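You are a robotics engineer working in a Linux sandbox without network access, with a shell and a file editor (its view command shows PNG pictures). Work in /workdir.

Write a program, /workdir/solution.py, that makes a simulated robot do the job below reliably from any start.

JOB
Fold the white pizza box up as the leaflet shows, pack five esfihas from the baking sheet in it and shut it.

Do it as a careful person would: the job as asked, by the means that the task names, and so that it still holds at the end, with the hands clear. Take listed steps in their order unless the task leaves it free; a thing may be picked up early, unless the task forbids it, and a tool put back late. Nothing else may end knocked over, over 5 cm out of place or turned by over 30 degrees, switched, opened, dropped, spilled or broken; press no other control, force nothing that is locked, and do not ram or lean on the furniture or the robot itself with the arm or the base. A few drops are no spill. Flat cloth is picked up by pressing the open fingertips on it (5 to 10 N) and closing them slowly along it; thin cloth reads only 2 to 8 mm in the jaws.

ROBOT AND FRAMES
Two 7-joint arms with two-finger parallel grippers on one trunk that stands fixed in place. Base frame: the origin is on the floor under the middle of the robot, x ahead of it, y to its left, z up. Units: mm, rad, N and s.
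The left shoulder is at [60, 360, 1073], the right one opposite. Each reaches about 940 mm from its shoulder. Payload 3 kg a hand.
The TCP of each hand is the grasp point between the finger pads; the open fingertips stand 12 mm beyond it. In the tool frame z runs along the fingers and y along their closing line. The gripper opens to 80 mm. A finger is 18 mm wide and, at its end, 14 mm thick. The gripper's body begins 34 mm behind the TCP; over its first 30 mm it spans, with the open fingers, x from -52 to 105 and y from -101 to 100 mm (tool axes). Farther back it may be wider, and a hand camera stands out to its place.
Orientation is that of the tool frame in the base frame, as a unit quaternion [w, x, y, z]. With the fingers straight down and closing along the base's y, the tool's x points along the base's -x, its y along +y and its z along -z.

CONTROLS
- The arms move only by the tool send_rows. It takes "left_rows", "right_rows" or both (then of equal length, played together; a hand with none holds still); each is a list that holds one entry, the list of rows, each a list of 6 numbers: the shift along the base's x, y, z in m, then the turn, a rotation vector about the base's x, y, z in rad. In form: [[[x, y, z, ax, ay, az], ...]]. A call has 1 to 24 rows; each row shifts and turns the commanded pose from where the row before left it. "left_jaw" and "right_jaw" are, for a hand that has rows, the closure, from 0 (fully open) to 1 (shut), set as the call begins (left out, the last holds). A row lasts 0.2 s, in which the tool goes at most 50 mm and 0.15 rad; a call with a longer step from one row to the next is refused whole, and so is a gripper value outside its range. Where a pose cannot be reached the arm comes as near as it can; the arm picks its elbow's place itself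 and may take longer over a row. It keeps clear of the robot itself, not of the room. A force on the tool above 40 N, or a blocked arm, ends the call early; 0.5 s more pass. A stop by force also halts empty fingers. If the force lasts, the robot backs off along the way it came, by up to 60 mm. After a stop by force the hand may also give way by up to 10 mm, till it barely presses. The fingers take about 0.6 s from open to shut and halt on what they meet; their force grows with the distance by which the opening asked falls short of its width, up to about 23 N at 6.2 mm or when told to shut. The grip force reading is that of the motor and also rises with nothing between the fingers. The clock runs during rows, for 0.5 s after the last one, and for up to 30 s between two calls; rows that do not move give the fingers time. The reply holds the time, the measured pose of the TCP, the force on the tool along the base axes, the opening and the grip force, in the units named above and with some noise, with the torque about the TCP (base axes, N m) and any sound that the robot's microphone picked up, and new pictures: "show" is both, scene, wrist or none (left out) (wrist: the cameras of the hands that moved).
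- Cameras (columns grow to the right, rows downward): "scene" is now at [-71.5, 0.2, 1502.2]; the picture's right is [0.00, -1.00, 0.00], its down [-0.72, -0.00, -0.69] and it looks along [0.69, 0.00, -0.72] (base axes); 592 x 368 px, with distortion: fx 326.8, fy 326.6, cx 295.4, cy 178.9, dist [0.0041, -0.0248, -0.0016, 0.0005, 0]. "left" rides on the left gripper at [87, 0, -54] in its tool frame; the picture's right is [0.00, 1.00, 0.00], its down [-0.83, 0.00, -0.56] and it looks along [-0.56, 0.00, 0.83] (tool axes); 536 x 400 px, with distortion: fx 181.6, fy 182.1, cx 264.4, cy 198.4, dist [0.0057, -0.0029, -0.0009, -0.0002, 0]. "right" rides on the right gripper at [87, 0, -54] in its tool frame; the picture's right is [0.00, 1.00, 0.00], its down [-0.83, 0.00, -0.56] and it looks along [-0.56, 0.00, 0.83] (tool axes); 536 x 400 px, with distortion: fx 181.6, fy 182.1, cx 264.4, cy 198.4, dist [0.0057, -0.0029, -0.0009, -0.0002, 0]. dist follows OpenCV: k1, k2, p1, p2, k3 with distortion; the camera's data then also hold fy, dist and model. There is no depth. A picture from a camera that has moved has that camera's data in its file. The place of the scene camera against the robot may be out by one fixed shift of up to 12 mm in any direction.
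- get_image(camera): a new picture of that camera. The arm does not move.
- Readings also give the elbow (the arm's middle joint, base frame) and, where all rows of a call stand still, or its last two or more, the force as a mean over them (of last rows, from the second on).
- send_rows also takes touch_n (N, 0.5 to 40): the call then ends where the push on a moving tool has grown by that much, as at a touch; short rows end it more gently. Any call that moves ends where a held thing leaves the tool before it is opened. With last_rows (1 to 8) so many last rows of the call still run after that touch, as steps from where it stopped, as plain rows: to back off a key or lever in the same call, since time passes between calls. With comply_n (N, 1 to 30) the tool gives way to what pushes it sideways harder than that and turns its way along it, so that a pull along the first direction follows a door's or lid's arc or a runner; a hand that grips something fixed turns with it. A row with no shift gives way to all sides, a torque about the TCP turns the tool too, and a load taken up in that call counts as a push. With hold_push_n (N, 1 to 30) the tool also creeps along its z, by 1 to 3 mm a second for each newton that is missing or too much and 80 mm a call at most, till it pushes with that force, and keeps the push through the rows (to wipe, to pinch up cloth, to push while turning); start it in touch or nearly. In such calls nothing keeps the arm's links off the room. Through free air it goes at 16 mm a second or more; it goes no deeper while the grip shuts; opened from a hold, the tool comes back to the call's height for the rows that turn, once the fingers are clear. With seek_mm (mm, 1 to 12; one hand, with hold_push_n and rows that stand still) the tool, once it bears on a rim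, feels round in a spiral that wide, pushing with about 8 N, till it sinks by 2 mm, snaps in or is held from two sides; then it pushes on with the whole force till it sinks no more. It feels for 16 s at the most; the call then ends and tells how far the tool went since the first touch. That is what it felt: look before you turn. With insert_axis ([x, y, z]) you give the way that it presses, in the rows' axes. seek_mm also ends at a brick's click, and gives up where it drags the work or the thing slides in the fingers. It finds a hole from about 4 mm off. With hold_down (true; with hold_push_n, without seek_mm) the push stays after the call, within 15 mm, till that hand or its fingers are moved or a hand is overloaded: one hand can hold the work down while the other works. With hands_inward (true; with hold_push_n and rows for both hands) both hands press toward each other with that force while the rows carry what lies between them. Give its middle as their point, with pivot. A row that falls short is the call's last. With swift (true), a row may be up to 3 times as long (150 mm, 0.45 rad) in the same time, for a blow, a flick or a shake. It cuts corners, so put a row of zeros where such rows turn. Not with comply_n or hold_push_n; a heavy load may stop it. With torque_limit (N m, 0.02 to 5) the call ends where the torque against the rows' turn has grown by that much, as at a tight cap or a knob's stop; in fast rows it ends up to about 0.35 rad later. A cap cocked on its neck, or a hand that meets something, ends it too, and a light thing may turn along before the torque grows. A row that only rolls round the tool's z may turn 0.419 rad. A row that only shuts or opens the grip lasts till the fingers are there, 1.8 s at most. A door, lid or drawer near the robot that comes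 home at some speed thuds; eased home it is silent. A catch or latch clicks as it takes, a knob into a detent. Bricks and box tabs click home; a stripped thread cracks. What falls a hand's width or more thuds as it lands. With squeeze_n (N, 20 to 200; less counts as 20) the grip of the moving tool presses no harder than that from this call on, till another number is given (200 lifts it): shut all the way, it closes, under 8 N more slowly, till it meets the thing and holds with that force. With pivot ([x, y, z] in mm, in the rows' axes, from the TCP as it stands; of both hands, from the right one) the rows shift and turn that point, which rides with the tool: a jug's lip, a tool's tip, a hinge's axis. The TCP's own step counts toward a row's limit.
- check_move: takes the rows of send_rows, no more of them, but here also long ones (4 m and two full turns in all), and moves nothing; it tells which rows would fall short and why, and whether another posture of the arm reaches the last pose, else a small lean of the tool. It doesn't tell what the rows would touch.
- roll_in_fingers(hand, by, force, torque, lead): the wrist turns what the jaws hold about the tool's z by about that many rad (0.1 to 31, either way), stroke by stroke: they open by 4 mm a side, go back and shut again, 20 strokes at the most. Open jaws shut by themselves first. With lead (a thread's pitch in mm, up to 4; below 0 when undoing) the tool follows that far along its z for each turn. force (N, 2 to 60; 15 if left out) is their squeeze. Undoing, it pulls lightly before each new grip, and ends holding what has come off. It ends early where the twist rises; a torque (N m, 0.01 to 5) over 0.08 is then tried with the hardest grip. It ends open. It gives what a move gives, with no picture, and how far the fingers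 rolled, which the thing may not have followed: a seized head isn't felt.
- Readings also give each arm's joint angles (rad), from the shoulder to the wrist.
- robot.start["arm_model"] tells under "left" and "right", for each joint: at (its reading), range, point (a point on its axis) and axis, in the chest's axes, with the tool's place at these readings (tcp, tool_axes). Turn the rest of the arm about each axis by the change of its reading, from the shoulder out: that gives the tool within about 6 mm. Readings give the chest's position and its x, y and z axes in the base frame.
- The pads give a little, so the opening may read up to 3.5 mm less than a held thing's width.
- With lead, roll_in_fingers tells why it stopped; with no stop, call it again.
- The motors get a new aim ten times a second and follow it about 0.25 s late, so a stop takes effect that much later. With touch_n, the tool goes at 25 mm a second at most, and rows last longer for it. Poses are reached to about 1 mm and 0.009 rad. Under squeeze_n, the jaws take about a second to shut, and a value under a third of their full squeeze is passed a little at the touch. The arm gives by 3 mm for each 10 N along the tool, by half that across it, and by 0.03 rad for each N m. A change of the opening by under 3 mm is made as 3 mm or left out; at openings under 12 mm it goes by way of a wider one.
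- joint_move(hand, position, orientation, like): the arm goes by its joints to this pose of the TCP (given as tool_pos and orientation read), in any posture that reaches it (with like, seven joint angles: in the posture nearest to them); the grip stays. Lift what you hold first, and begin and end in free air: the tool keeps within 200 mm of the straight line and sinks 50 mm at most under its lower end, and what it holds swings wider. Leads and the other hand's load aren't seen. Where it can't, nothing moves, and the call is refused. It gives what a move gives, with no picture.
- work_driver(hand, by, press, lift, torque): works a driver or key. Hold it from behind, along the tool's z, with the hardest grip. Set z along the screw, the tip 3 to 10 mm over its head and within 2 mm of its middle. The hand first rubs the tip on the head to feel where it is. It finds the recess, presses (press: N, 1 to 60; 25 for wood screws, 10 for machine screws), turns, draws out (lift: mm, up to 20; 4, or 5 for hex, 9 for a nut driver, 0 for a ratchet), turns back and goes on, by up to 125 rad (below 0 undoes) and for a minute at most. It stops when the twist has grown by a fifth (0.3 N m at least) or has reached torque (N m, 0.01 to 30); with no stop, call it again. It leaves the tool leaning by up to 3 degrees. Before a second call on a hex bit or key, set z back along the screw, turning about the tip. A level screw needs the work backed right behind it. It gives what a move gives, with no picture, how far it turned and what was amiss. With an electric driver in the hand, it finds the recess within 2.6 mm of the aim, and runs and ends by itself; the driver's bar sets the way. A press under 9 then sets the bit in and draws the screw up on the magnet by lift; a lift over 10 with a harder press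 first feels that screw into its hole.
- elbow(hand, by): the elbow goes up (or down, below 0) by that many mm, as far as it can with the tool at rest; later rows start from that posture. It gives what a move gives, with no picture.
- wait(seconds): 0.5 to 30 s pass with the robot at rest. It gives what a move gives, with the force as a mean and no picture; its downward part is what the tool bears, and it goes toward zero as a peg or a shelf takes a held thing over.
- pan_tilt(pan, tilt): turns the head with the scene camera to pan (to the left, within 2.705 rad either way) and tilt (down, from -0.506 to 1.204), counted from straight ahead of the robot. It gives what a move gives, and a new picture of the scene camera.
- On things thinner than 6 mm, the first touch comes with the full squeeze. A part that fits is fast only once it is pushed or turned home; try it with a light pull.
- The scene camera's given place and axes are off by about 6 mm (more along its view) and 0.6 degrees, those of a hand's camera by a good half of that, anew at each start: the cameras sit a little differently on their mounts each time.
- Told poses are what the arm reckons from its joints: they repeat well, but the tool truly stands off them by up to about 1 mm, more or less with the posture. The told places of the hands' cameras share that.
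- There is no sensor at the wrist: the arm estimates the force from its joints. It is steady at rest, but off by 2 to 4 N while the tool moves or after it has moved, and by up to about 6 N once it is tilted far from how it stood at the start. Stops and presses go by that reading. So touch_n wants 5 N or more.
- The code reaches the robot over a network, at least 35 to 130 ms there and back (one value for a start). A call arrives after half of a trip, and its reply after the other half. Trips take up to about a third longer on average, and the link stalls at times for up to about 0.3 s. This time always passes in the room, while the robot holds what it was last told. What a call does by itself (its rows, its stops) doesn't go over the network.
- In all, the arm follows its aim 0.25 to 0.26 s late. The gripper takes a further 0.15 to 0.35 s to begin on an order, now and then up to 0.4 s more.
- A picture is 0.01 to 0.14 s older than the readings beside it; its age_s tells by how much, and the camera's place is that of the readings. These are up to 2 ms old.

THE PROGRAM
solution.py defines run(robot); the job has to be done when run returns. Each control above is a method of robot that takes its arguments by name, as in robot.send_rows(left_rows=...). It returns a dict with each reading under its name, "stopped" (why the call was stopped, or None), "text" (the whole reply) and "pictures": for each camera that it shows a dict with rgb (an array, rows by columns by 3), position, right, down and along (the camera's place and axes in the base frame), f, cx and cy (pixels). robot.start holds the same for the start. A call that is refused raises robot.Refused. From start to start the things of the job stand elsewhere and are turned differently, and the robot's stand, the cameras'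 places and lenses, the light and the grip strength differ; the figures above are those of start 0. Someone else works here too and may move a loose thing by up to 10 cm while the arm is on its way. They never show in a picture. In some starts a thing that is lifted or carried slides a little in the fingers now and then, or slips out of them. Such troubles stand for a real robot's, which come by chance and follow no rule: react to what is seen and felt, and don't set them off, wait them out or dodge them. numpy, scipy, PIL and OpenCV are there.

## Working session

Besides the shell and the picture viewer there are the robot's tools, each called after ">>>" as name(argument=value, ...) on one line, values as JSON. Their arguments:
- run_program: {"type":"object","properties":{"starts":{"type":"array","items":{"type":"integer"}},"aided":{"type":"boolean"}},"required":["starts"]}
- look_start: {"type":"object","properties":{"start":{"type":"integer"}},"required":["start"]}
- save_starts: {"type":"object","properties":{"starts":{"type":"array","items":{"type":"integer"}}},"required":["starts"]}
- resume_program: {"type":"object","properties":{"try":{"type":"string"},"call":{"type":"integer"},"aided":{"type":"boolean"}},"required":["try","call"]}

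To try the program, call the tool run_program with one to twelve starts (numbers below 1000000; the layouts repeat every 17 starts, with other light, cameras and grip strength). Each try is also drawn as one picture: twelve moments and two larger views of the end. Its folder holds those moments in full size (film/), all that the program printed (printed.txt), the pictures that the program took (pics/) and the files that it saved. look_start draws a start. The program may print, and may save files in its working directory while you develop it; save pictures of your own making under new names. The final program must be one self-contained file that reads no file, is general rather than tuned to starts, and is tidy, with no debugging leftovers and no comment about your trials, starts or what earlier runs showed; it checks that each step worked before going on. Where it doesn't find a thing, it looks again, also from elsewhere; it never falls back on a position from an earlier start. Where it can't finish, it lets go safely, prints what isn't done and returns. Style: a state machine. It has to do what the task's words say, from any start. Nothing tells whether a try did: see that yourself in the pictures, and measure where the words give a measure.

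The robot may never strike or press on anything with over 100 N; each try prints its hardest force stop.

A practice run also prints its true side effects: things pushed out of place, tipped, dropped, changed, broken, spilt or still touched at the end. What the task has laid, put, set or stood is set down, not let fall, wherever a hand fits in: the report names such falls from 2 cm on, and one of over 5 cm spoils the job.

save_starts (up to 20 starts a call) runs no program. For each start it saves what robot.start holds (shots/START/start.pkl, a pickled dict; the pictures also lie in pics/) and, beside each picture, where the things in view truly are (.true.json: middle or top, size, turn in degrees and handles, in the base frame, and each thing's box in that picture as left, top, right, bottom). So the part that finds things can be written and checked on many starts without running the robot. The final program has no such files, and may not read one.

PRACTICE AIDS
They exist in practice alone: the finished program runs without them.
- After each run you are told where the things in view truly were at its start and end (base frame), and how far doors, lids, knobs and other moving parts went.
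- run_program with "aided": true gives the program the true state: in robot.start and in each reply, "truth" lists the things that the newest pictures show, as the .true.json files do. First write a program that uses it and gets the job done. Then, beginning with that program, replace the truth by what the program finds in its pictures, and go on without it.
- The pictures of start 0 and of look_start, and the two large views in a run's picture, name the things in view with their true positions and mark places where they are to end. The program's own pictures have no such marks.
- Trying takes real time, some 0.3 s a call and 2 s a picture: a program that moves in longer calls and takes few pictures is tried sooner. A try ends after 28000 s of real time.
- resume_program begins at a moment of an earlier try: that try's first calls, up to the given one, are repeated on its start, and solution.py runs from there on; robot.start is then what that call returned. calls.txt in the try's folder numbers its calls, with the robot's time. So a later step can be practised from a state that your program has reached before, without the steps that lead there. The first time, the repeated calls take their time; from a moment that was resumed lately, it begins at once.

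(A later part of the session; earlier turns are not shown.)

>>> run_program(starts=[102,103,105,106,107,109,110,115], aided=true)

```text
start 102: the program ran to its end; ended at 780 s after 372 calls; force stops 2, the hardest at 40 N; side effects: none; picture: runs/075_start102/film.png
truly, at the start (base frame, mm): white pizza box middle [637.0, 195.0, 741.0], turned -17.0 degrees; esfiha middle [691.0, -175.0, 753.0], turned -85.0 degrees; white pizza box inside top [638.0, 197.0, 743.0], turned -17.0 degrees; esfiha middle [749.0, -117.0, 753.0], turned 135.0 degrees; esfiha middle [662.0, -85.0, 753.0], turned -155.0 degrees; esfiha middle [601.0, -145.0, 753.0], turned -15.0 degrees; esfiha middle [632.0, -232.0, 753.0], turned 55.0 degrees; white pizza box left side middle [525.0, 230.0, 741.0], turned to 0.0 degrees (shut 90.0, open 0.0); white pizza box front wall middle [601.0, 79.0, 741.0], turned to -0.0 degrees (shut 90.0, open 0.0); white pizza box wall top middle [593.0, 56.0, 741.0], turned to 0.0 degrees (shut 90.0, open 0.0); white pizza box back wall middle [674.0, 312.0, 741.0], turned to -0.0 degrees (shut 90.0, open 0.0); white pizza box left front ear middle [489.0, 112.0, 741.0], turned to 0.0 degrees (shut 90.0, open 0.0); white pizza box right side middle [749.0, 160.0, 741.0], turned to 0.0 degrees (shut 90.0, open 0.0); white pizza box inner wall middle [586.0, 33.0, 741.0], turned to 0.0 degrees (shut 90.0, open 0.0); white pizza box left back ear middle [562.0, 346.0, 741.0], turned to 0.0 degrees (shut 90.0, open 0.0); white pizza box right front ear middle [712.0, 42.0, 741.0], turned to 0.0 degrees (shut 90.0, open 0.0)
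truly, at the end (base frame, mm): white pizza box middle [566.0, 147.0, 741.0], turned 0.0 degrees; white pizza box inside top [566.0, 149.0, 743.0], turned 0.0 degrees; white pizza box wall top middle [567.0, 48.0, 783.0], turned to 80.5 degrees (shut 90.0, open 0.0); white pizza box left front ear middle [495.0, 48.0, 762.0], turned to 89.5 degrees (shut 90.0, open 0.0); white pizza box front wall middle [567.0, 45.0, 762.0], turned to 89.4 degrees (shut 90.0, open 0.0); white pizza box inner wall middle [567.0, 52.0, 764.0], turned to 98.4 degrees (shut 90.0, open 0.0); white pizza box back wall middle [566.0, 248.0, 762.0], turned to 90.4 degrees (shut 90.0, open 0.0); white pizza box lid middle [566.0, 152.0, 779.0], turned to 91.6 degrees (shut 90.0, open 0.0); white pizza box left side middle [469.0, 146.0, 762.0], turned to 89.2 degrees (shut 90.0, open 0.0); white pizza box left lid wing middle [475.0, 149.0, 763.0], turned to 91.6 degrees (shut 90.0, open 0.0); baking sheet middle [661.0, -145.0, 745.0], turned 135.0 degrees; white pizza box right side middle [663.0, 147.0, 762.0], turned to 89.1 degrees (shut 90.0, open 0.0); checked towel middle [924.0, 350.0, 760.0], its own corners [[879.0, 442.0, 742.0], [947.0, 456.0, 741.0], [1000.0, 414.0, 742.0], [866.0, 262.0, 766.0]], 21% lying open; leaflet middle [948.0, -39.0, 873.0], turned -90.0 degrees
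truly, parts that move: white pizza box left side turns from 90 (shut) to 0 (open) degrees: 0 at the start, 0 to 140.3 on the way, 89.2 at the end; white pizza box front wall turns from 90 (shut) to 0 (open) degrees: -0 at the start, -0 to 91.7 on the way, 89.4 at the end; white pizza box wall top turns from 90 (shut) to 0 (open) degrees: 0 at the start, 0 to 98.2 on the way, 80.5 at the end; white pizza box back wall turns from 90 (shut) to 0 (open) degrees: -0 at the start, -2.9 to 90.6 on the way, 90.4 at the end; white pizza box left front ear turns from 90 (shut) to 0 (open) degrees: 0 at the start, -7.2 to 170 on the way, 89.5 at the end; white pizza box right side turns from 90 (shut) to 0 (open) degrees: 0 at the start, 0 to 117.7 on the way, 89.1 at the end; white pizza box inner wall turns from 90 (shut) to 0 (open) degrees: 0 at the start, 0 to 112 on the way, 98.4 at the end; white pizza box left back ear turns from 90 (shut) to 0 (open) degrees: 0 at the start, -7.4 to 168.8 on the way, 89.8 at the end
far_side: stopped in row 13 (left hand): the force on the tool passed its limit at 40 N (the readings are from after the stop); the commanded pose is now the measured one
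pack: stopped in row 5 (right hand): the held thing left the tool; the commanded pose is now the measured one

start 103: the program ran to its end; ended at 808 s after 324 calls; force stops 0; side effects: check towel was pushed out of place; esfiha box front is still touched; esfiha box inner is still touched; esfiha box flap is still touched; picture: runs/075_start103/film.png
truly, at the start (base frame, mm): white pizza box middle [642.0, 258.0, 745.0], turned -32.0 degrees; esfiha middle [672.0, -180.0, 753.0], turned 145.0 degrees; white pizza box inside top [643.0, 259.0, 747.0], turned -32.0 degrees; esfiha middle [556.0, -63.0, 753.0], turned -135.0 degrees; esfiha middle [614.0, -122.0, 753.0], turned 5.0 degrees; esfiha middle [524.0, -150.0, 753.0], turned -65.0 degrees; esfiha middle [584.0, -211.0, 753.0], turned 75.0 degrees; baking sheet middle [584.0, -151.0, 745.0], turned -135.0 degrees; white pizza box front wall middle [578.0, 153.0, 745.0], turned to -0.0 degrees (shut 90.0, open 0.0); white pizza box wall top middle [566.0, 133.0, 745.0], turned to -0.0 degrees (shut 90.0, open 0.0); white pizza box inner wall middle [553.0, 113.0, 745.0], turned to -0.0 degrees (shut 90.0, open 0.0); white pizza box left front ear middle [478.0, 213.0, 742.0], turned to 0.2 degrees (shut 90.0, open 0.0); white pizza box left side middle [543.0, 319.0, 742.0], turned to 0.1 degrees (shut 90.0, open 0.0); white pizza box right front ear middle [677.0, 91.0, 748.0], turned to -0.0 degrees (shut 90.0, open 0.0); white pizza box right side middle [742.0, 196.0, 748.0], turned to -0.0 degrees (shut 90.0, open 0.0); white pizza box back wall middle [706.0, 362.0, 745.0], turned to 0.0 degrees (shut 90.0, open 0.0)
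truly, at the end (base frame, mm): white pizza box middle [559.0, 202.0, 741.0], turned 0.0 degrees; esfiha middle [672.0, -180.0, 753.0], turned 145.0 degrees; white pizza box inside top [559.0, 204.0, 743.0], turned 0.0 degrees; esfiha middle [556.0, -63.0, 753.0], turned -135.0 degrees; esfiha middle [614.0, -122.0, 753.0], turned 5.0 degrees; esfiha middle [524.0, -150.0, 753.0], turned -65.0 degrees; esfiha middle [584.0, -211.0, 753.0], turned 75.0 degrees; white pizza box left front ear middle [489.0, 103.0, 763.0], turned to 89.6 degrees (shut 90.0, open 0.0); white pizza box lid flap middle [558.0, 494.0, 886.0], turned to 40.1 degrees (shut 90.0, open 0.0); white pizza box inner wall middle [560.0, 107.0, 763.0], turned to 97.8 degrees (shut 90.0, open 0.0); white pizza box front wall middle [560.0, 101.0, 762.0], turned to 89.8 degrees (shut 90.0, open 0.0); white pizza box wall top middle [560.0, 104.0, 783.0], turned to 82.8 degrees (shut 90.0, open 0.0); white pizza box left side middle [462.0, 202.0, 762.0], turned to 88.6 degrees (shut 90.0, open 0.0); white pizza box lid middle [558.0, 418.0, 807.0], turned to 36.4 degrees (shut 90.0, open 0.0); white pizza box left lid wing middle [458.0, 411.0, 819.0], turned to 55.8 degrees (shut 90.0, open 0.0); white pizza box right lid wing middle [660.0, 412.0, 819.0], turned to 54.0 degrees (shut 90.0, open 0.0)
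truly, parts that move: white pizza box front wall turns from 90 (shut) to 0 (open) degrees: -0 at the start, -0.1 to 91.6 on the way, 89.8 at the end; white pizza box wall top turns from 90 (shut) to 0 (open) degrees: -0 at the start, -0 to 97.8 on the way, 82.8 at the end; white pizza box inner wall turns from 90 (shut) to 0 (open) degrees: -0 at the start, -0 to 112.6 on the way, 97.8 at the end; white pizza box left front ear turns from 90 (shut) to 0 (open) degrees: 0.2 at the start, -13.4 to 168.9 on the way, 89.6 at the end; white pizza box left side turns from 90 (shut) to 0 (open) degrees: 0.1 at the start, 0.1 to 140.9 on the way, 88.6 at the end; white pizza box right front ear turns from 90 (shut) to 0 (open) degrees: -0 at the start, -0 to 170.3 on the way, 89.6 at the end; white pizza box right side turns from 90 (shut) to 0 (open) degrees: -0 at the start, -0 to 117.6 on the way, 88.6 at the end; white pizza box back wall turns from 90 (shut) to 0 (open) degrees: 0 at the start, -2.9 to 40.2 on the way, 11.1 at the end
overhang: the right hand fell short of its aim
far_ears: the far back ear stands at 36 degrees
flap: the left hand fell short of its aim
SETBACK flap 324 the left hand does not hold the card

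start 105: the program ran to its end; ended at 371 s after 133 calls; force stops 2, the hardest at 40 N; side effects: esfiha box right side is still touched; picture: runs/075_start105/film.png
truly, at the start (base frame, mm): white pizza box middle [639.0, 300.0, 742.0], turned -15.0 degrees; esfiha middle [696.0, -39.0, 753.0], turned 107.0 degrees; white pizza box inside top [640.0, 301.0, 744.0], turned -15.0 degrees; esfiha middle [552.0, 5.0, 753.0], turned -43.0 degrees; esfiha middle [539.0, -87.0, 753.0], turned 27.0 degrees; esfiha middle [634.0, 30.0, 753.0], turned 177.0 degrees; esfiha middle [617.0, -63.0, 753.0], turned -113.0 degrees; white pizza box left side middle [526.0, 331.0, 742.0], turned to 0.0 degrees (shut 90.0, open 0.0); white pizza box left front ear middle [493.0, 211.0, 742.0], turned to 0.0 degrees (shut 90.0, open 0.0); white pizza box front wall middle [607.0, 182.0, 742.0], turned to -0.0 degrees (shut 90.0, open 0.0); white pizza box wall top middle [600.0, 159.0, 742.0], turned to -0.0 degrees (shut 90.0, open 0.0); white pizza box inner wall middle [594.0, 136.0, 742.0], turned to -0.0 degrees (shut 90.0, open 0.0); white pizza box left back ear middle [559.0, 448.0, 742.0], turned to -0.0 degrees (shut 90.0, open 0.0); baking sheet middle [605.0, -23.0, 745.0], turned 107.0 degrees; white pizza box back wall middle [672.0, 418.0, 742.0], turned to -0.0 degrees (shut 90.0, open 0.0); white pizza box right side middle [752.0, 269.0, 742.0], turned to -0.0 degrees (shut 90.0, open 0.0)
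truly, at the end (base frame, mm): white pizza box middle [542.0, 299.0, 741.0], turned 45.0 degrees; esfiha middle [696.0, -39.0, 753.0], turned 107.0 degrees; white pizza box inside top [541.0, 300.0, 743.0], turned 45.0 degrees; esfiha middle [552.0, 5.0, 753.0], turned -43.0 degrees; esfiha middle [539.0, -87.0, 753.0], turned 27.0 degrees; esfiha middle [634.0, 30.0, 753.0], turned 177.0 degrees; esfiha middle [617.0, -63.0, 753.0], turned -113.0 degrees; white pizza box left side middle [465.0, 222.0, 758.0], turned to 52.7 degrees (shut 90.0, open 0.0); white pizza box right back ear middle [522.0, 423.0, 762.0], turned to 81.9 degrees (shut 90.0, open 0.0); white pizza box right side middle [610.0, 368.0, 762.0], turned to 88.6 degrees (shut 90.0, open 0.0); white pizza box back wall middle [455.0, 385.0, 742.0], turned to 0.3 degrees (shut 90.0, open 0.0); white pizza box left back ear middle [379.0, 308.0, 758.0], turned to -0.0 degrees (shut 90.0, open 0.0); white pizza box left front ear middle [553.0, 135.0, 758.0], turned to 0.2 degrees (shut 90.0, open 0.0); white pizza box right front ear middle [664.0, 278.0, 763.0], turned to 82.6 degrees (shut 90.0, open 0.0); white pizza box front wall middle [628.0, 213.0, 742.0], turned to 0.0 degrees (shut 90.0, open 0.0); white pizza box wall top middle [645.0, 196.0, 742.0], turned to 0.2 degrees (shut 90.0, open 0.0)
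truly, parts that move: white pizza box left side turns from 90 (shut) to 0 (open) degrees: 0 at the start, 0 to 107.1 on the way, 52.7 at the end; white pizza box left front ear turns from 90 (shut) to 0 (open) degrees: 0 at the start, 0 to 0.3 on the way, 0.2 at the end; white pizza box front wall turns from 90 (shut) to 0 (open) degrees: -0 at the start, -0 to 0.4 on the way, 0 at the end; white pizza box wall top turns from 90 (shut) to 0 (open) degrees: -0 at the start, -0 to 0.3 on the way, 0.2 at the end; white pizza box inner wall turns from 90 (shut) to 0 (open) degrees: -0 at the start, -0 to -0 on the way, 0 at the end; white pizza box left back ear turns from 90 (shut) to 0 (open) degrees: -0 at the start, -0 to -0 on the way, -0 at the end; white pizza box back wall turns from 90 (shut) to 0 (open) degrees: -0 at the start, -2.9 to 0.3 on the way, 0.3 at the end; white pizza box right side turns from 90 (shut) to 0 (open) degrees: -0 at the start, -0 to 88.9 on the way, 88.6 at the end
overhang: the right hand fell short of its aim
far_side: stopped in row 13 (left hand): the force on the tool passed its limit at 40 N (the readings are from after the stop); the commanded pose is now the measured one
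far_side: stopped in row 13 (left hand): the force on the tool passed its limit at 40 N (the readings are from after the stop); the commanded pose is now the measured one
SETBACK near_ears 133 the right hand fell short of its aim

start 106: the program ran to its end; ended at 563 s after 255 calls; force stops 0; side effects: esfiha box front is still touched; esfiha box inner is still touched; picture: runs/075_start106/film.png
truly, at the start (base frame, mm): white pizza box middle [574.0, 327.0, 742.0], turned -32.0 degrees; esfiha middle [511.0, -76.0, 753.0], turned -82.0 degrees; white pizza box inside top [575.0, 328.0, 743.0], turned -32.0 degrees; esfiha middle [592.0, -65.0, 753.0], turned 58.0 degrees; esfiha middle [561.0, -154.0, 753.0], turned -12.0 degrees; esfiha middle [646.0, -143.0, 753.0], turned 128.0 degrees; esfiha middle [674.0, -55.0, 753.0], turned -162.0 degrees; baking sheet middle [598.0, -107.0, 745.0], turned -82.0 degrees; white pizza box left side middle [475.0, 390.0, 742.0], turned to 0.0 degrees (shut 90.0, open 0.0); white pizza box left front ear middle [409.0, 285.0, 742.0], turned to -0.0 degrees (shut 90.0, open 0.0); white pizza box front wall middle [508.0, 224.0, 742.0], turned to -0.0 degrees (shut 90.0, open 0.0); white pizza box wall top middle [496.0, 203.0, 742.0], turned to -0.0 degrees (shut 90.0, open 0.0); white pizza box inner wall middle [483.0, 184.0, 742.0], turned to -0.0 degrees (shut 90.0, open 0.0); white pizza box left back ear middle [540.0, 492.0, 742.0], turned to 0.0 degrees (shut 90.0, open 0.0); white pizza box back wall middle [639.0, 430.0, 742.0], turned to -0.0 degrees (shut 90.0, open 0.0); white pizza box right side middle [673.0, 264.0, 742.0], turned to -0.0 degrees (shut 90.0, open 0.0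)
truly, at the end (base frame, mm): white pizza box middle [560.0, 201.0, 741.0], turned 0.0 degrees; esfiha middle [511.0, -76.0, 753.0], turned -82.0 degrees; white pizza box inside top [560.0, 202.0, 743.0], turned 0.0 degrees; esfiha middle [592.0, -65.0, 753.0], turned 58.0 degrees; esfiha middle [561.0, -154.0, 753.0], turned -12.0 degrees; esfiha middle [646.0, -143.0, 753.0], turned 128.0 degrees; esfiha middle [674.0, -55.0, 753.0], turned -162.0 degrees; white pizza box left front ear middle [489.0, 102.0, 763.0], turned to 89.5 degrees (shut 90.0, open 0.0); white pizza box right lid wing middle [660.0, 405.0, 837.0], turned to 55.8 degrees (shut 90.0, open 0.0); white pizza box inner wall middle [561.0, 105.0, 763.0], turned to 99.4 degrees (shut 90.0, open 0.0); white pizza box front wall middle [561.0, 99.0, 762.0], turned to 89.6 degrees (shut 90.0, open 0.0); white pizza box wall top middle [561.0, 102.0, 783.0], turned to 81.1 degrees (shut 90.0, open 0.0); white pizza box left side middle [463.0, 200.0, 762.0], turned to 88.5 degrees (shut 90.0, open 0.0); white pizza box lid middle [559.0, 411.0, 825.0], turned to 8.7 degrees (shut 90.0, open 0.0); white pizza box lid flap middle [559.0, 483.0, 903.0], turned to 56.1 degrees (shut 90.0, open 0.0); white pizza box right back ear middle [634.0, 301.0, 762.0], turned to 84.6 degrees (shut 90.0, open 0.0)
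truly, parts that move: white pizza box left side turns from 90 (shut) to 0 (open) degrees: 0 at the start, 0 to 142.4 on the way, 88.5 at the end; white pizza box left front ear turns from 90 (shut) to 0 (open) degrees: -0 at the start, -11.7 to 171.1 on the way, 89.5 at the end; white pizza box front wall turns from 90 (shut) to 0 (open) degrees: -0 at the start, -0.1 to 91.6 on the way, 89.6 at the end; white pizza box wall top turns from 90 (shut) to 0 (open) degrees: -0 at the start, -0.1 to 98.3 on the way, 81.1 at the end; white pizza box inner wall turns from 90 (shut) to 0 (open) degrees: -0 at the start, -0 to 107.5 on the way, 99.4 at the end; white pizza box left back ear turns from 90 (shut) to 0 (open) degrees: 0 at the start, -11.9 to 169.4 on the way, 86.3 at the end; white pizza box back wall turns from 90 (shut) to 0 (open) degrees: -0 at the start, -2.7 to 90.6 on the way, 28.3 at the end; white pizza box right side turns from 90 (shut) to 0 (open) degrees: -0 at the start, -0 to 114.7 on the way, 88.4 at the end
iron_wings: the left hand fell short of its aim
iron_wings: the left hand fell short of its aim
iron_wings: the left hand fell short of its aim
SETBACK iron_wings 255 the left hand fell short of its aim

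start 107: the program ran to its end; ended at 333 s after 140 calls; force stops 2, the hardest at 45 N; side effects: esfiha box right side is still touched; esfiha box left side is still touched; picture: runs/075_start107/film.png
truly, at the start (base frame, mm): white pizza box middle [672.0, 242.0, 741.0], turned -11.0 degrees; esfiha middle [669.0, -146.0, 753.0], turned -81.0 degrees; white pizza box inside top [672.0, 244.0, 743.0], turned -11.0 degrees; esfiha middle [578.0, -123.0, 753.0], turned -11.0 degrees; esfiha middle [615.0, -208.0, 753.0], turned 59.0 degrees; esfiha middle [723.0, -84.0, 753.0], turned 139.0 degrees; esfiha middle [634.0, -58.0, 753.0], turned -151.0 degrees; white pizza box left side middle [557.0, 264.0, 741.0], turned to 0.0 degrees (shut 90.0, open 0.0); white pizza box left back ear middle [580.0, 383.0, 741.0], turned to 0.0 degrees (shut 90.0, open 0.0); white pizza box left front ear middle [534.0, 142.0, 741.0], turned to 0.0 degrees (shut 90.0, open 0.0); white pizza box back wall middle [695.0, 362.0, 741.0], turned to -0.0 degrees (shut 90.0, open 0.0); white pizza box front wall middle [649.0, 122.0, 741.0], turned to -0.0 degrees (shut 90.0, open 0.0); white pizza box wall top middle [645.0, 98.0, 741.0], turned to 0.0 degrees (shut 90.0, open 0.0); baking sheet middle [638.0, -118.0, 745.0], turned 139.0 degrees; white pizza box inner wall middle [641.0, 75.0, 741.0], turned to 0.0 degrees (shut 90.0, open 0.0); white pizza box left lid wing middle [611.0, 500.0, 741.0], turned to 0.0 degrees (shut 90.0, open 0.0)
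truly, at the end (base frame, mm): white pizza box middle [597.0, 280.0, 741.0], turned 51.0 degrees; esfiha middle [669.0, -146.0, 753.0], turned -81.0 degrees; white pizza box inside top [596.0, 281.0, 743.0], turned 51.0 degrees; esfiha middle [578.0, -123.0, 753.0], turned -11.0 degrees; esfiha middle [615.0, -208.0, 753.0], turned 59.0 degrees; esfiha middle [723.0, -84.0, 753.0], turned 139.0 degrees; esfiha middle [634.0, -58.0, 753.0], turned -151.0 degrees; white pizza box left side middle [537.0, 206.0, 762.0], turned to 92.4 degrees (shut 90.0, open 0.0); white pizza box right back ear middle [564.0, 400.0, 761.0], turned to 83.6 degrees (shut 90.0, open 0.0); white pizza box right side middle [657.0, 355.0, 762.0], turned to 90.9 degrees (shut 90.0, open 0.0); white pizza box left front ear middle [638.0, 151.0, 761.0], turned to 54.8 degrees (shut 90.0, open 0.0); white pizza box back wall middle [502.0, 357.0, 742.0], turned to 0.1 degrees (shut 90.0, open 0.0); white pizza box left back ear middle [474.0, 286.0, 761.0], turned to 86.1 degrees (shut 90.0, open 0.0); white pizza box front wall middle [692.0, 204.0, 742.0], turned to 0.0 degrees (shut 90.0, open 0.0); white pizza box right front ear middle [720.0, 272.0, 762.0], turned to 84.7 degrees (shut 90.0, open 0.0); white pizza box wall top middle [711.0, 189.0, 742.0], turned to 0.1 degrees (shut 90.0, open 0.0)
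truly, parts that move: white pizza box left side turns from 90 (shut) to 0 (open) degrees: 0 at the start, 0 to 139.4 on the way, 92.4 at the end; white pizza box left back ear turns from 90 (shut) to 0 (open) degrees: 0 at the start, -5.8 to 169.9 on the way, 86.1 at the end; white pizza box left front ear turns from 90 (shut) to 0 (open) degrees: 0 at the start, -5.7 to 94.5 on the way, 54.8 at the end; white pizza box back wall turns from 90 (shut) to 0 (open) degrees: -0 at the start, -2.9 to 0.4 on the way, 0.1 at the end; white pizza box front wall turns from 90 (shut) to 0 (open) degrees: -0 at the start, -0 to 0.2 on the way, 0 at the end; white pizza box wall top turns from 90 (shut) to 0 (open) degrees: 0 at the start, 0 to 0.2 on the way, 0.1 at the end; white pizza box inner wall turns from 90 (shut) to 0 (open) degrees: 0 at the start, 0 to 0 on the way, 0 at the end; white pizza box left lid wing turns from 90 (shut) to 0 (open) degrees: 0 at the start, 0 to 0.1 on the way, 0.1 at the end
far_side: stopped in row 11 (left hand): the arm was blocked (arm near the other arm); the commanded pose is now the measured one
near_ears: the near front ear stands at 57 degrees
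near_ears: stopped in row 10 (right hand): the force on the tool passed its limit at 45 N (the readings are from after the stop); the commanded pose is now the measured one
SETBACK near_ears 140 stopped in row 10 (right hand): the force on the tool passed its limit at 41 N (the readings are fro

start 109: the program ran to its end; ended at 789 s after 384 calls; force stops 1, the hardest at 40 N; side effects: none; picture: runs/075_start109/film.png
truly, at the start (base frame, mm): white pizza box middle [628.0, 279.0, 741.0], turned 29.0 degrees; esfiha middle [751.0, -60.0, 753.0], turned -156.0 degrees; white pizza box inside top [627.0, 280.0, 743.0], turned 29.0 degrees; esfiha middle [742.0, -145.0, 753.0], turned 64.0 degrees; esfiha middle [663.0, -93.0, 753.0], turned 134.0 degrees; esfiha middle [654.0, -175.0, 753.0], turned -6.0 degrees; esfiha middle [672.0, -12.0, 753.0], turned -86.0 degrees; baking sheet middle [705.0, -98.0, 745.0], turned -6.0 degrees; white pizza box left side middle [525.0, 223.0, 741.0], turned to 0.0 degrees (shut 90.0, open 0.0); white pizza box front wall middle [686.0, 172.0, 741.0], turned to -0.0 degrees (shut 90.0, open 0.0); white pizza box wall top middle [698.0, 151.0, 741.0], turned to 0.0 degrees (shut 90.0, open 0.0); white pizza box left front ear middle [585.0, 114.0, 741.0], turned to 0.0 degrees (shut 90.0, open 0.0); white pizza box back wall middle [569.0, 386.0, 741.0], turned to -0.0 degrees (shut 90.0, open 0.0); white pizza box right side middle [730.0, 335.0, 741.0], turned to 0.0 degrees (shut 90.0, open 0.0); white pizza box inner wall middle [709.0, 130.0, 741.0], turned to 0.0 degrees (shut 90.0, open 0.0); white pizza box left back ear middle [467.0, 329.0, 741.0], turned to 0.0 degrees (shut 90.0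, open 0.0)
truly, at the end (base frame, mm): white pizza box inside top [566.0, 163.0, 743.0], turned 0.0 degrees; white pizza box wall top middle [566.0, 63.0, 783.0], turned to 81.6 degrees (shut 90.0, open 0.0); white pizza box left front ear middle [495.0, 63.0, 762.0], turned to 89.5 degrees (shut 90.0, open 0.0); white pizza box front wall middle [566.0, 59.0, 762.0], turned to 89.3 degrees (shut 90.0, open 0.0); white pizza box lid flap middle [566.0, 70.0, 767.0], turned to 90.8 degrees (shut 90.0, open 0.0); white pizza box inner wall middle [566.0, 67.0, 763.0], turned to 97.3 degrees (shut 90.0, open 0.0); white pizza box back wall middle [567.0, 263.0, 762.0], turned to 90.5 degrees (shut 90.0, open 0.0); white pizza box lid middle [566.0, 166.0, 783.0], turned to 89.4 degrees (shut 90.0, open 0.0); white pizza box left lid wing middle [459.0, 164.0, 788.0], turned to -17.9 degrees (shut 90.0, open 0.0); white pizza box left side middle [469.0, 162.0, 762.0], turned to 88.8 degrees (shut 90.0, open 0.0); white pizza box right lid wing middle [658.0, 163.0, 767.0], turned to 91.1 degrees (shut 90.0, open 0.0); white pizza box right side middle [663.0, 161.0, 762.0], turned to 88.9 degrees (shut 90.0, open 0.0); baking sheet middle [705.0, -98.0, 745.0], turned -6.0 degrees; checked towel middle [924.0, 349.0, 759.0], its own corners [[879.0, 442.0, 742.0], [946.0, 456.0, 741.0], [1000.0, 414.0, 742.0], [864.0, 261.0, 766.0]], 21% lying open
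truly, parts that move: white pizza box left side turns from 90 (shut) to 0 (open) degrees: 0 at the start, 0 to 142.4 on the way, 88.8 at the end; white pizza box front wall turns from 90 (shut) to 0 (open) degrees: -0 at the start, -0 to 90.8 on the way, 89.3 at the end; white pizza box wall top turns from 90 (shut) to 0 (open) degrees: 0 at the start, 0 to 98.1 on the way, 81.6 at the end; white pizza box left front ear turns from 90 (shut) to 0 (open) degrees: 0 at the start, -12.2 to 161.6 on the way, 89.5 at the end; white pizza box back wall turns from 90 (shut) to 0 (open) degrees: -0 at the start, -3.2 to 91.4 on the way, 90.5 at the end; white pizza box right side turns from 90 (shut) to 0 (open) degrees: 0 at the start, 0 to 117.2 on the way, 88.9 at the end; white pizza box inner wall turns from 90 (shut) to 0 (open) degrees: 0 at the start, 0 to 111.5 on the way, 97.3 at the end; white pizza box left back ear turns from 90 (shut) to 0 (open) degrees: 0 at the start, -12.5 to 169.3 on the way, 89.9 at the end
lock_tabs: stopped in row 1 (right hand): the held thing left the tool; the commanded pose is now the measured one
lock_tabs: stopped in row 1 (right hand): the held thing left the tool; the commanded pose is now the measured one
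shut_lid: stopped in row 3 (left hand): the force on the tool passed its limit at 40 N (the readings are from after the stop); the commanded pose is now the measured one

start 110: the program ran to its end; ended at 874 s after 395 calls; force stops 1, the hardest at 40 N; side effects: none; picture: runs/075_start110/film.png
truly, at the start (base frame, mm): white pizza box middle [708.0, 203.0, 742.0], turned -5.0 degrees; esfiha middle [583.0, -205.0, 753.0], turned 54.0 degrees; white pizza box inside top [708.0, 204.0, 744.0], turned -5.0 degrees; esfiha middle [609.0, -56.0, 753.0], turned -156.0 degrees; esfiha middle [642.0, -131.0, 753.0], turned -16.0 degrees; esfiha middle [676.0, -206.0, 753.0], turned 124.0 degrees; esfiha middle [548.0, -126.0, 753.0], turned -86.0 degrees; white pizza box left side middle [591.0, 213.0, 742.0], turned to 0.0 degrees (shut 90.0, open 0.0); white pizza box left back ear middle [603.0, 334.0, 742.0], turned to -0.0 degrees (shut 90.0, open 0.0); white pizza box back wall middle [719.0, 324.0, 742.0], turned to -0.0 degrees (shut 90.0, open 0.0); white pizza box front wall middle [697.0, 81.0, 742.0], turned to -0.0 degrees (shut 90.0, open 0.0); white pizza box left front ear middle [580.0, 90.0, 742.0], turned to 0.0 degrees (shut 90.0, open 0.0); white pizza box wall top middle [694.0, 57.0, 742.0], turned to -0.0 degrees (shut 90.0, open 0.0); white pizza box right side middle [825.0, 192.0, 742.0], turned to -0.0 degrees (shut 90.0, open 0.0); white pizza box inner wall middle [692.0, 34.0, 742.0], turned to -0.0 degrees (shut 90.0, open 0.0); white pizza box right back ear middle [835.0, 313.0, 742.0], turned to -0.0 degrees (shut 90.0, open 0.0)
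truly, at the end (base frame, mm): white pizza box middle [565.0, 144.0, 741.0], turned 0.0 degrees; white pizza box inside top [565.0, 146.0, 743.0], turned 0.0 degrees; white pizza box wall top middle [566.0, 46.0, 783.0], turned to 81.6 degrees (shut 90.0, open 0.0); white pizza box left front ear middle [495.0, 45.0, 762.0], turned to 89.5 degrees (shut 90.0, open 0.0); white pizza box front wall middle [566.0, 42.0, 762.0], turned to 89.3 degrees (shut 90.0, open 0.0); white pizza box inner wall middle [566.0, 50.0, 763.0], turned to 97.3 degrees (shut 90.0, open 0.0); white pizza box lid flap middle [566.0, 53.0, 760.0], turned to 88.8 degrees (shut 90.0, open 0.0); white pizza box back wall middle [564.0, 246.0, 762.0], turned to 90.4 degrees (shut 90.0, open 0.0); baking sheet middle [604.0, -148.0, 745.0], turned -156.0 degrees; white pizza box lid middle [565.0, 149.0, 779.0], turned to 91.6 degrees (shut 90.0, open 0.0); white pizza box left lid wing middle [474.0, 146.0, 763.0], turned to 92.6 degrees (shut 90.0, open 0.0); white pizza box left side middle [468.0, 144.0, 762.0], turned to 89.2 degrees (shut 90.0, open 0.0); white pizza box right side middle [662.0, 145.0, 762.0], turned to 89.1 degrees (shut 90.0, open 0.0); checked towel middle [923.0, 349.0, 759.0], its own corners [[873.0, 441.0, 747.0], [945.0, 458.0, 741.0], [1000.0, 414.0, 742.0], [865.0, 260.0, 766.0]], 22% lying open; leaflet middle [978.0, -23.0, 873.0], turned -87.0 degrees
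truly, parts that move: white pizza box left side turns from 90 (shut) to 0 (open) degrees: 0 at the start, 0 to 139.7 on the way, 89.2 at the end; white pizza box left back ear turns from 90 (shut) to 0 (open) degrees: -0 at the start, -6.5 to 171.9 on the way, 89.7 at the end; white pizza box back wall turns from 90 (shut) to 0 (open) degrees: -0 at the start, -2.9 to 90.6 on the way, 90.4 at the end; white pizza box front wall turns from 90 (shut) to 0 (open) degrees: -0 at the start, -0 to 91.6 on the way, 89.3 at the end; white pizza box left front ear turns from 90 (shut) to 0 (open) degrees: 0 at the start, -6.3 to 171.7 on the way, 89.5 at the end; white pizza box wall top turns from 90 (shut) to 0 (open) degrees: -0 at the start, -0 to 98.3 on the way, 81.6 at the end; white pizza box right side turns from 90 (shut) to 0 (open) degrees: -0 at the start, -0 to 117.5 on the way, 89.1 at the end; white pizza box inner wall turns from 90 (shut) to 0 (open) degrees: -0 at the start, -0 to 106.7 on the way, 97.3 at the end
overhang: the right hand fell short of its aim
far_side: stopped in row 13 (left hand): the force on the tool passed its limit at 40 N (the readings are from after the stop); the commanded pose is now the measured one
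pack: stopped in row 17 (right hand): the held thing left the tool; the commanded pose is now the measured one

start 115: the program ran to its end; ended at 644 s after 308 calls; force stops 0; side effects: none; picture: runs/075_start115/film.png
truly, at the start (base frame, mm): white pizza box middle [590.0, 247.0, 741.0], turned -6.0 degrees; esfiha middle [684.0, -195.0, 753.0], turned 75.0 degrees; white pizza box inside top [590.0, 249.0, 743.0], turned -6.0 degrees; esfiha middle [604.0, -242.0, 753.0], turned 5.0 degrees; esfiha middle [589.0, -78.0, 753.0], turned -75.0 degrees; esfiha middle [596.0, -160.0, 753.0], turned 145.0 degrees; esfiha middle [676.0, -110.0, 753.0], turned -145.0 degrees; white pizza box right side middle [706.0, 234.0, 741.0], turned to 0.0 degrees (shut 90.0, open 0.0); white pizza box front wall middle [576.0, 126.0, 741.0], turned to -0.0 degrees (shut 90.0, open 0.0); white pizza box back wall middle [603.0, 369.0, 741.0], turned to -0.0 degrees (shut 90.0, open 0.0); white pizza box wall top middle [573.0, 102.0, 741.0], turned to 0.0 degrees (shut 90.0, open 0.0); white pizza box right front ear middle [692.0, 111.0, 741.0], turned to 0.0 degrees (shut 90.0, open 0.0); white pizza box left side middle [473.0, 260.0, 741.0], turned to 0.0 degrees (shut 90.0, open 0.0); white pizza box right back ear middle [719.0, 355.0, 741.0], turned to 0.0 degrees (shut 90.0, open 0.0); white pizza box inner wall middle [571.0, 79.0, 741.0], turned to 0.0 degrees (shut 90.0, open 0.0); white pizza box left front ear middle [460.0, 137.0, 741.0], turned to 0.0 degrees (shut 90.0, open 0.0)
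truly, at the end (base frame, mm): white pizza box inside top [521.0, 144.0, 743.0], turned 0.0 degrees; white pizza box wall top middle [522.0, 44.0, 783.0], turned to 80.4 degrees (shut 90.0, open 0.0); white pizza box left front ear middle [451.0, 44.0, 762.0], turned to 89.5 degrees (shut 90.0, open 0.0); white pizza box front wall middle [522.0, 41.0, 762.0], turned to 89.4 degrees (shut 90.0, open 0.0); white pizza box lid flap middle [522.0, 51.0, 767.0], turned to 91.2 degrees (shut 90.0, open 0.0); white pizza box inner wall middle [522.0, 48.0, 764.0], turned to 98.4 degrees (shut 90.0, open 0.0); white pizza box back wall middle [521.0, 244.0, 762.0], turned to 90.7 degrees (shut 90.0, open 0.0); white pizza box lid middle [521.0, 147.0, 783.0], turned to 89.0 degrees (shut 90.0, open 0.0); white pizza box left lid wing middle [414.0, 144.0, 788.0], turned to -17.8 degrees (shut 90.0, open 0.0); white pizza box left side middle [425.0, 142.0, 762.0], turned to 88.8 degrees (shut 90.0, open 0.0); white pizza box right lid wing middle [613.0, 144.0, 767.0], turned to 91.0 degrees (shut 90.0, open 0.0); white pizza box right side middle [618.0, 143.0, 762.0], turned to 88.9 degrees (shut 90.0, open 0.0); baking sheet middle [638.0, -156.0, 745.0], turned 5.0 degrees; checked towel middle [874.0, 300.0, 758.0], its own corners [[828.0, 392.0, 742.0], [897.0, 410.0, 741.0], [951.0, 364.0, 742.0], [811.0, 212.0, 766.0]], 22% lying open; leaflet middle [929.0, -68.0, 873.0], turned -101.0 degrees
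truly, parts that move: white pizza box right side turns from 90 (shut) to 0 (open) degrees: 0 at the start, 0 to 116.5 on the way, 88.9 at the end; white pizza box front wall turns from 90 (shut) to 0 (open) degrees: -0 at the start, -0 to 91.5 on the way, 89.4 at the end; white pizza box back wall turns from 90 (shut) to 0 (open) degrees: -0 at the start, -2.9 to 91.4 on the way, 90.7 at the end; white pizza box wall top turns from 90 (shut) to 0 (open) degrees: 0 at the start, 0 to 98.3 on the way, 80.4 at the end; white pizza box right front ear turns from 90 (shut) to 0 (open) degrees: 0 at the start, 0 to 168.4 on the way, 89.5 at the end; white pizza box left side turns from 90 (shut) to 0 (open) degrees: 0 at the start, 0 to 139.5 on the way, 88.8 at the end; white pizza box right back ear turns from 90 (shut) to 0 (open) degrees: 0 at the start, 0 to 167.3 on the way, 94.9 at the end; white pizza box inner wall turns from 90 (shut) to 0 (open) degrees: 0 at the start, 0 to 113.1 on the way, 98.4 at the end
```

```bash
cd /workdir; for r in runs/075_*; do echo "== $r"; grep -E "^(CRUTCH|LOOKFAIL|SETBACK)|UNWIND" $r/log.txt | cut -c1-200; grep -E "^STATE (calibrate)" $r/log.txt | cut -c1-120; done
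```

```text
== runs/075_start102
SETBACK far_side stopped in row 13 (left hand): the force on the tool passed its limit at 40 N (the readings are from after the stop); the commanded pose is now the measured one JL [-0.   1.   0.1  1.
CRUTCH near back ear
CRUTCH pose
CRUTCH flap
SETBACK pack stopped in row 5 (right hand): the held thing left the tool; the commanded pose is now the measured one JL [-0.   0.  -0.1  2.1  0.2  1.1 -1.3] JR [ 0.4  0.7 -0.1  1.8  0.1  0.7  0.1]
STATE calibrate at call 14 t=44 table 739.8 edge [462.7   0.2] sheet [ 662.2 -142.5  135.8] clock 19:24
STATE calibrate at call 35 t=101 table 739.8 edge [460.   -0.1] sheet [ 662.5 -142.5  134.2] clock 21:38
== runs/075_start103
SETBACK overhang the right hand fell short of its aim JL [-0.4  0.4  0.1  2.5  1.   0.7 -1.2] JR [ 0.3  1.   0.6  2.  -0.1 -0.1  0.7]
CRUTCH pose
CRUTCH pose
SETBACK far_ears the far back ear stands at 36 degrees JL [-0.6  0.4  0.7  2.  -0.1  0.9 -2.2] JR [ 0.3  1.   0.7  1.7 -1.1  0.6 -0.8]
CRUTCH pose
CRUTCH pose
SETBACK flap the left hand fell short of its aim JL [-1.7 -1.1  1.7  2.3  0.8  0.8 -0.6] JR [ 0.9  0.8 -0.1  1.8  0.1  0.6  0.7]
CRUTCH lid
CRUTCH flap
SETBACK flap the left hand does not hold the card JL [-2.7 -0.8  2.   2.   1.2  1.8 -1.2] JR [ 0.7  0.8  0.2  1.8 -0.2  0.6  0.9]
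STATE calibrate at call 55 t=207 table 740.2 edge [402.9  -0. ] sheet [ 573.9 -145.5   45. ] clock 33:57
STATE calibrate at call 94 t=304 table 740.2 edge [409.1   0. ] sheet [ 581.6 -145.5   44.2] clock 38:26
STATE calibrate at call 109 t=339 table 740.4 edge [409.1   0. ] sheet [ 581.6 -145.5   44.2] clock 40:47
STATE calibrate at call 122 t=363 table 740.4 edge [409.1   0. ] sheet [ 581.6 -145.5   44.2] clock 42:06
== runs/075_start105
CRUTCH pose
SETBACK overhang the right hand fell short of its aim JL [-0.4  0.4 -0.   2.4  0.9  0.8 -1.2] JR [0.5 1.  0.6 1.7 0.3 0.  0.4]
CRUTCH pose
SETBACK far_side stopped in row 13 (left hand): the force on the tool passed its limit at 40 N (the readings are from after the stop); the commanded pose is now the measured one JL [-0.1  0.9  0.1  1.
SETBACK far_side stopped in row 13 (left hand): the force on the tool passed its limit at 40 N (the readings are from after the stop); the commanded pose is now the measured one JL [-0.1  0.9  0.1  1.
SETBACK near_ears the right hand fell short of its aim JL [-0.   0.5 -0.1  2.3  0.1  0.3 -1. ] JR [ 0.9  0.8  0.   1.7 -0.1  0.4 -1.3]
STATE calibrate at call 47 t=170 table 739.8 edge [409.4  -0.3] sheet [604.4 -28.5 106.5] clock 24:36
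STATE calibrate at call 63 t=213 table 739.8 edge [409.5   0. ] sheet [606.  -24.  106.5] clock 26:18
== runs/075_start106
CRUTCH pose
CRUTCH pose
SETBACK iron_wings the left hand fell short of its aim JL [ 2.8 -0.3 -2.9  2.1 -0.7  0.6  2.1] JR [ 0.9  0.8 -0.1  1.8  0.1  0.6  0.7]
CRUTCH pose
SETBACK iron_wings the left hand fell short of its aim JL [ 2.8 -0.4 -2.9  2.2 -0.7  0.6  2.1] JR [ 0.9  0.7 -0.1  1.8  0.1  0.6  0.7]
CRUTCH pose
SETBACK iron_wings the left hand fell short of its aim JL [ 2.8 -0.4 -2.9  2.1 -0.7  0.6  2.1] JR [ 0.9  0.7 -0.1  1.8  0.2  0.6  0.7]
SETBACK iron_wings the left hand fell short of its aim JL [ 2.8 -0.4 -2.9  2.1 -0.7  0.6  2.1] JR [ 1.   0.7 -0.2  1.8  0.2  0.6  0.7]
STATE calibrate at call 13 t=44 table 739.9 edge [405.5   0. ] sheet [ 587.  -111.    98.3] clock 19:29
STATE calibrate at call 34 t=102 table 739.9 edge [408.    0.3] sheet [ 598.5 -105.    97.5] clock 21:50
== runs/075_start107
SETBACK far_side stopped in row 11 (left hand): the arm was blocked (arm near the other arm); the commanded pose is now the measured one JL [ 0.4  0.6 -0.2  2.2 -0.5  0.1 -0.5] JR [ 1.3  0.8 -0.3  1.8
SETBACK near_ears the near front ear stands at 57 degrees JL [-0.3  0.6  0.3  2.2 -0.4  0.4 -0.5] JR [ 0.8  0.7  0.   1.6 -0.   0.7  0.1]
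SETBACK near_ears stopped in row 10 (right hand): the force on the tool passed its limit at 45 N (the readings are from after the stop); the commanded pose is now the measured one JL [-0.3  0.6  0.2  
SETBACK near_ears stopped in row 10 (right hand): the force on the tool passed its limit at 41 N (the readings are from after the stop); the commanded pose is now the measured one JL [-0.3  0.6  0.2  
STATE calibrate at call 13 t=42 table 739.8 edge [455.8   0.1] sheet [ 634.3 -120.   139.5] clock 19:48
STATE calibrate at call 33 t=95 table 739.9 edge [457.8   0.2] sheet [ 631.8 -112.5  139.5] clock 21:56
== runs/075_start109
SETBACK lock_tabs stopped in row 1 (right hand): the held thing left the tool; the commanded pose is now the measured one JL [-0.3  0.6  0.2  2.2 -0.3  0.4 -0.6] JR [ 0.9  1.1 -0.1  1.2 -0.   0.9  0.1
CRUTCH front wall
CRUTCH wall top
CRUTCH inner wall
SETBACK lock_tabs stopped in row 1 (right hand): the held thing left the tool; the commanded pose is now the measured one JL [-0.3  0.6  0.2  2.2 -0.3  0.4 -0.6] JR [ 0.9  1.1 -0.2  1.2  0.1  0.9  0. 
CRUTCH flap
SETBACK shut_lid stopped in row 3 (left hand): the force on the tool passed its limit at 40 N (the readings are from after the stop); the commanded pose is now the measured one JL [ 0.6  0.5 -0.3  2.3
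CRUTCH lid
STATE calibrate at call 14 t=42 table 740.0 edge [460.6   0.1] sheet [700.6 -94.5 174.8] clock 19:45
== runs/075_start110
SETBACK overhang the right hand fell short of its aim JL [-0.4  0.5  0.1  2.4  0.9  0.8 -1.1] JR [0.3 1.  0.6 1.8 0.5 0.  0.1]
SETBACK far_side stopped in row 13 (left hand): the force on the tool passed its limit at 40 N (the readings are from after the stop); the commanded pose is now the measured one JL [-0.   0.9  0.2  1.
CRUTCH flap
SETBACK pack stopped in row 17 (right hand): the held thing left the tool; the commanded pose is now the measured one JL [-0.2  0.   0.   2.1  0.2  1.1 -1.3] JR [ 0.9  0.9 -0.1  1.4  0.1  0.8  0.1]
CRUTCH pose
STATE calibrate at call 45 t=162 table 739.6 edge [456.5   0.2] sheet [ 599.  -151.5   24.8] clock 24:06
STATE calibrate at call 60 t=203 table 739.6 edge [458.9   0.2] sheet [ 599.9 -145.5   23.2] clock 25:47
== runs/075_start115
CRUTCH far back ear
CRUTCH near back ear
CRUTCH pose
CRUTCH flap
STATE calibrate at call 14 t=44 table 740.2 edge [406.3  -0. ] sheet [ 629.8 -157.5    7.5] clock 19:19
```

```bash
cd /workdir; sed -n '/STATE far_side/,/SETBACK/p' runs/075_start102/log.txt | head -20 | cut -c1-220; echo; sed -n '1,/SETBACK/p' runs/075_start110/log.txt | cut -c1-220 | tail -12;  sed -n '/STATE shut_lid/,$p' runs/075_start115/log.txt | cut -c1-200; sed -n '/STATE shut_lid/,$p' runs/075_start102/log.txt | cut -c1-200
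```

```text
STATE far_side at call 46 t=128 table 739.8 edge [460.   -0.1] sheet [ 662.5 -142.5  134.2] clock 22:46
  47 far_side:1227 L[141  76 206] F[-2  0 -1] g79.6/0 |   
  48 far_side:1229 R[-123  -46   90] F[0 2 2] g2.5/37 J5=-2.2,0.5 | NS=28 BW=-3 box 553 218 817 y24 t3  
LOOK 49 err [ 1.4  1.  -1.8 -0. ] agr 0.92 n1 1s 
  50 far_side:1237 L[144   0 111] F[-1  1 -2] g79.6/0 |   
  51 far_side:1238 L[105   1  78] F[ 0 -1 -1] g79.6/0 |   
  52 close_on:1005 L[105   0  79] F[-2  0  1] g2.5/37 | FS=41  
  53 far_side:1243 L[105  -1  18] F[-2 -2 -1] g2.5/37 R[-109    2   14] F[1 0 1] g2.5/37 J5=-2.1,0.4 | NS=39 BW=-1 FS=51 box 556 218 746 y24 t1 stopped in row 13 (left hand): the force on the tool passed its limit at 40 
SETBACK far_side stopped in row 13 (left hand): the force on the tool passed its limit at 40 N (the readings are from after the stop); the commanded pose is now the measured one JL [-0.   1.   0.1  1.4  0.2  1.4 -1.2] JR
STATE far_side at call 61 t=154 table 739.8 edge [460.   -0.1] sheet [ 662.5 -142.5  134.2] clock 24:12
  62 take_side:998 R[-113   -1   89] F[ 0 -1  1] g51.5/0 |   
  63 take_side:999 R[-112    1   25] F[0 0 1] g51.5/0 |   
  64 take_side:1000 R[-97   1  19] F[-1  1  1] g51.5/0 | box 555 219 741 y24 t0  
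  65 close_on:1005 R[-92   1  27] F[ 1 -1 16] g2.3/37 | NS=88 box 558 219 742 y24 t0  
  66 far_side:1227 L[179   2 207] F[-1 -1  0] g79.6/0 |   
  67 far_side:1229 R[-112    3   90] F[2 1 2] g2.3/36 | NS=27 box 561 220 811 y23 t3  
LOOK 68 err [ 2.   0.5 -2.8  0.1] agr 0.91 n1 1s 
  69 far_side:1237 L[148   2 114] F[0 2 0] g79.6/0 |   
  70 far_side:1238 L[108   2  83] F[0 0 0] g79.6/0 |   
  71 close_on:1005 L[108   2  83] F[0 1 0] g2.5/37 | NS=29 BW=-3 FS=44 box 561 220 813 y23 t2  

  20 overhang:1155 L[-115  192   22] F[2 1 8] g0.0/20 R[-106  -27   22] F[2 1 5] g0.0/19 | box 653 205 742 y-3 t0  
  21 overhang:1155 L[-127  191   22] F[ 3 -1  8] g0.0/20 R[-115  -28   22] F[3 1 6] g0.0/19 | box 642 205 742 y-3 t0  
  22 overhang:1155 L[-140  190   22] F[ 1 -2  9] g0.0/20 R[-125  -29   22] F[4 0 4] g0.0/19 | box 632 206 742 y-2 t0  
  23 overhang:1155 L[-151  189   22] F[1 3 6] g0.0/20 R[-135  -30   22] F[5 1 6] g0.0/19 | box 623 206 742 y-2 t0  
  24 overhang:1155 L[-163  188   22] F[2 2 7] g0.0/20 R[-144  -31   22] F[ 5 -1  5] g0.0/18 | box 613 207 742 y-1 t0  
  25 overhang:1155 L[-175  187   22] F[0 2 8] g0.0/21 R[-154  -32   22] F[5 1 5] g0.0/20 | box 603 207 742 y-1 t0  
  26 overhang:1155 L[-187  186   22] F[ 2 -2 10] g0.0/21 R[-163  -32   22] F[4 1 5] g0.0/19 | box 593 208 742 y0 t0  
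  27 overhang:1155 L[-199  185   22] F[2 1 7] g0.0/20 R[-173  -33   22] F[4 2 6] g0.0/19 | box 583 208 742 y0 t0  
  28 overhang:1155 L[-210  184   22] F[2 0 8] g0.0/20 R[-183  -34   22] F[3 0 6] g0.0/19 | box 574 208 742 y0 t0  
  29 overhang:1155 L[-223  183   22] F[1 0 7] g0.0/20 R[-192  -35   22] F[5 1 6] g0.0/18 | box 563 209 742 y1 t0  
  30 overhang:1155 L[-227  183   22] F[ 0 -1  8] g0.0/20 R[-195  -35   22] F[5 1 5] g0.0/19 | box 561 209 742 y1 t0  
SETBACK overhang the right hand fell short of its aim JL [-0.4  0.5  0.1  2.4  0.9  0.8 -1.1] JR [0.3 1.  0.6 1.8 0.5 0.  0.1]
STATE shut_lid at call 290 t=611 table 740.2 edge [409.   0.] sheet [ 634. -156.    6.] clock 48:09
  291 shut_lid:1674 R[   0 -138   43] F[ 0 -1  1] g71.5/0 |   
  292 shut_lid:1675 R[   1 -112   28] F[ 2 -1  1] g71.5/0 |   
  293 shut_lid:1676 L[  0 373 132] F[-1  0  2] g79.6/0 |   
  294 shut_lid:1677 L[  0 377  84] F[-2  0  3] g79.6/0 |   
  295 shut_lid:1678 L[  0 103  66] F[0 2 4] g79.6/1 | BW=91 FBE=90 NBE=90 LID=29  
  296 shut_lid:1681 L[ 1 78 59] F[-1 12 12] g79.3/0 | FBE=102 NBE=102 LID=48 box 523 146 741 y0 t0  
  297 shut_lid:1682 R[   0 -148   48] F[1 0 0] g71.5/0 | FBE=106 NBE=106 LID=53 box 521 144 741 y0 t0  
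  298 shut_lid:1683 L[ 0 67 45] F[-2  3  5] g79.6/0 | FBE=107 NBE=107 LID=74 box 522 141 741 y0 t0  
  299 shut_lid:1684 R[  0 -96  47] F[ 1 -6  0] g71.7/1 | FBE=95 LID=71 FL=107  
  300 shut_lid:1686 L[ 1 68 47] F[-4  8 16] g79.2/0 R[  0 -96  47] F[ 1 -6 -2] g71.5/0 | LID=74 FL=113  
  301 shut_lid:1686 L[ 1 67 46] F[-5 11 19] g78.8/0 R[   0 -100   46] F[ 0 -8 -3] g71.5/0 | LID=78  
  302 shut_lid:1687 R[   0 -133   51] F[1 0 0] g71.5/0 | NBE=96 LID=84 FL=94  
  303 shut_lid:1688 L[ 1 64 38] F[-1  5 11] g79.0/0 | LID=89 FL=91 box 522 138 741 y0 t0  
  304 shut_lid:1689 L[ 0 73 43] F[ 0 -1 -1] g79.6/0 | box 521 142 741 y0 t0  
  305 shut_lid:1690 L[ -1 134 173] F[ 0 -1  0] g79.6/0 |   
  306 hover:957 R[ -40 -170  120] F[1 0 0] g79.6/0 |   
LOOK 308 err [-1.   5.3  0.5  0.3] agr 0.59 n2 5s FBE 83/95 LID 87/89? NW 124/56? 
END 308 
STATE shut_lid at call 354 t=748 table 739.8 edge [460.   -0.1] sheet [ 656.5 -150.   134.2] clock 53:19
  355 shut_lid:1674 R[   0 -137   42] F[1 0 2] g72.0/0 |   
  356 shut_lid:1675 R[  -1 -111   28] F[-1  0  2] g72.0/0 |   
  357 shut_lid:1676 L[  0 372 132] F[-3  1  1] g80.0/0 |   
  358 shut_lid:1677 L[  0 378  84] F[ 0 -1  1] g80.0/0 |   
  359 shut_lid:1678 L[  0 103  65] F[-2  3  0] g80.0/0 | BW=91 NBE=90 LID=29 FBE=90  
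  360 shut_lid:1681 L[ 0 74 55] F[-3  1  2] g80.0/0 | LID=57  
  361 shut_lid:1682 R[   0 -148   49] F[-1  0  3] g72.0/0 |   
  362 shut_lid:1683 L[ 0 67 44] F[0 2 2] g80.0/0 | LID=76 box 566 147 741 y0 t0  
  363 shut_lid:1684 R[  0 -95  48] F[ 1 -2 -2] g71.8/0 | LID=74 FL=102  
  364 shut_lid:1686 L[ 1 67 44] F[1 2 3] g79.8/0 R[ -1 -95  47] F[ 0 -3  0] g72.0/0 | LID=78 FL=113  
  365 shut_lid:1686 L[ 2 67 42] F[-4  7 14] g79.8/0 R[  0 -99  47] F[ 0 -5 -2] g72.0/1 | LID=82 FL=111  
  366 shut_lid:1687 R[  -1 -133   51] F[0 0 1] g72.0/0 | LID=86 FL=93  
  367 shut_lid:1688 L[ 0 65 35] F[-2  2  6] g79.8/0 | LID=91 FL=89  
  368 shut_lid:1689 L[ 0 74 43] F[-1 -1 -1] g80.0/0 |   
  369 shut_lid:1690 L[ -1 134 173] F[0 1 0] g80.0/0 |   
  370 hover:957 R[ -39 -171  120] F[0 1 2] g80.0/0 |   
LOOK 372 err [-0.2  5.2  0.1  0. ] agr 0.61 n2 5s FBE 83/90 LID 89/92? 
END 372 
```

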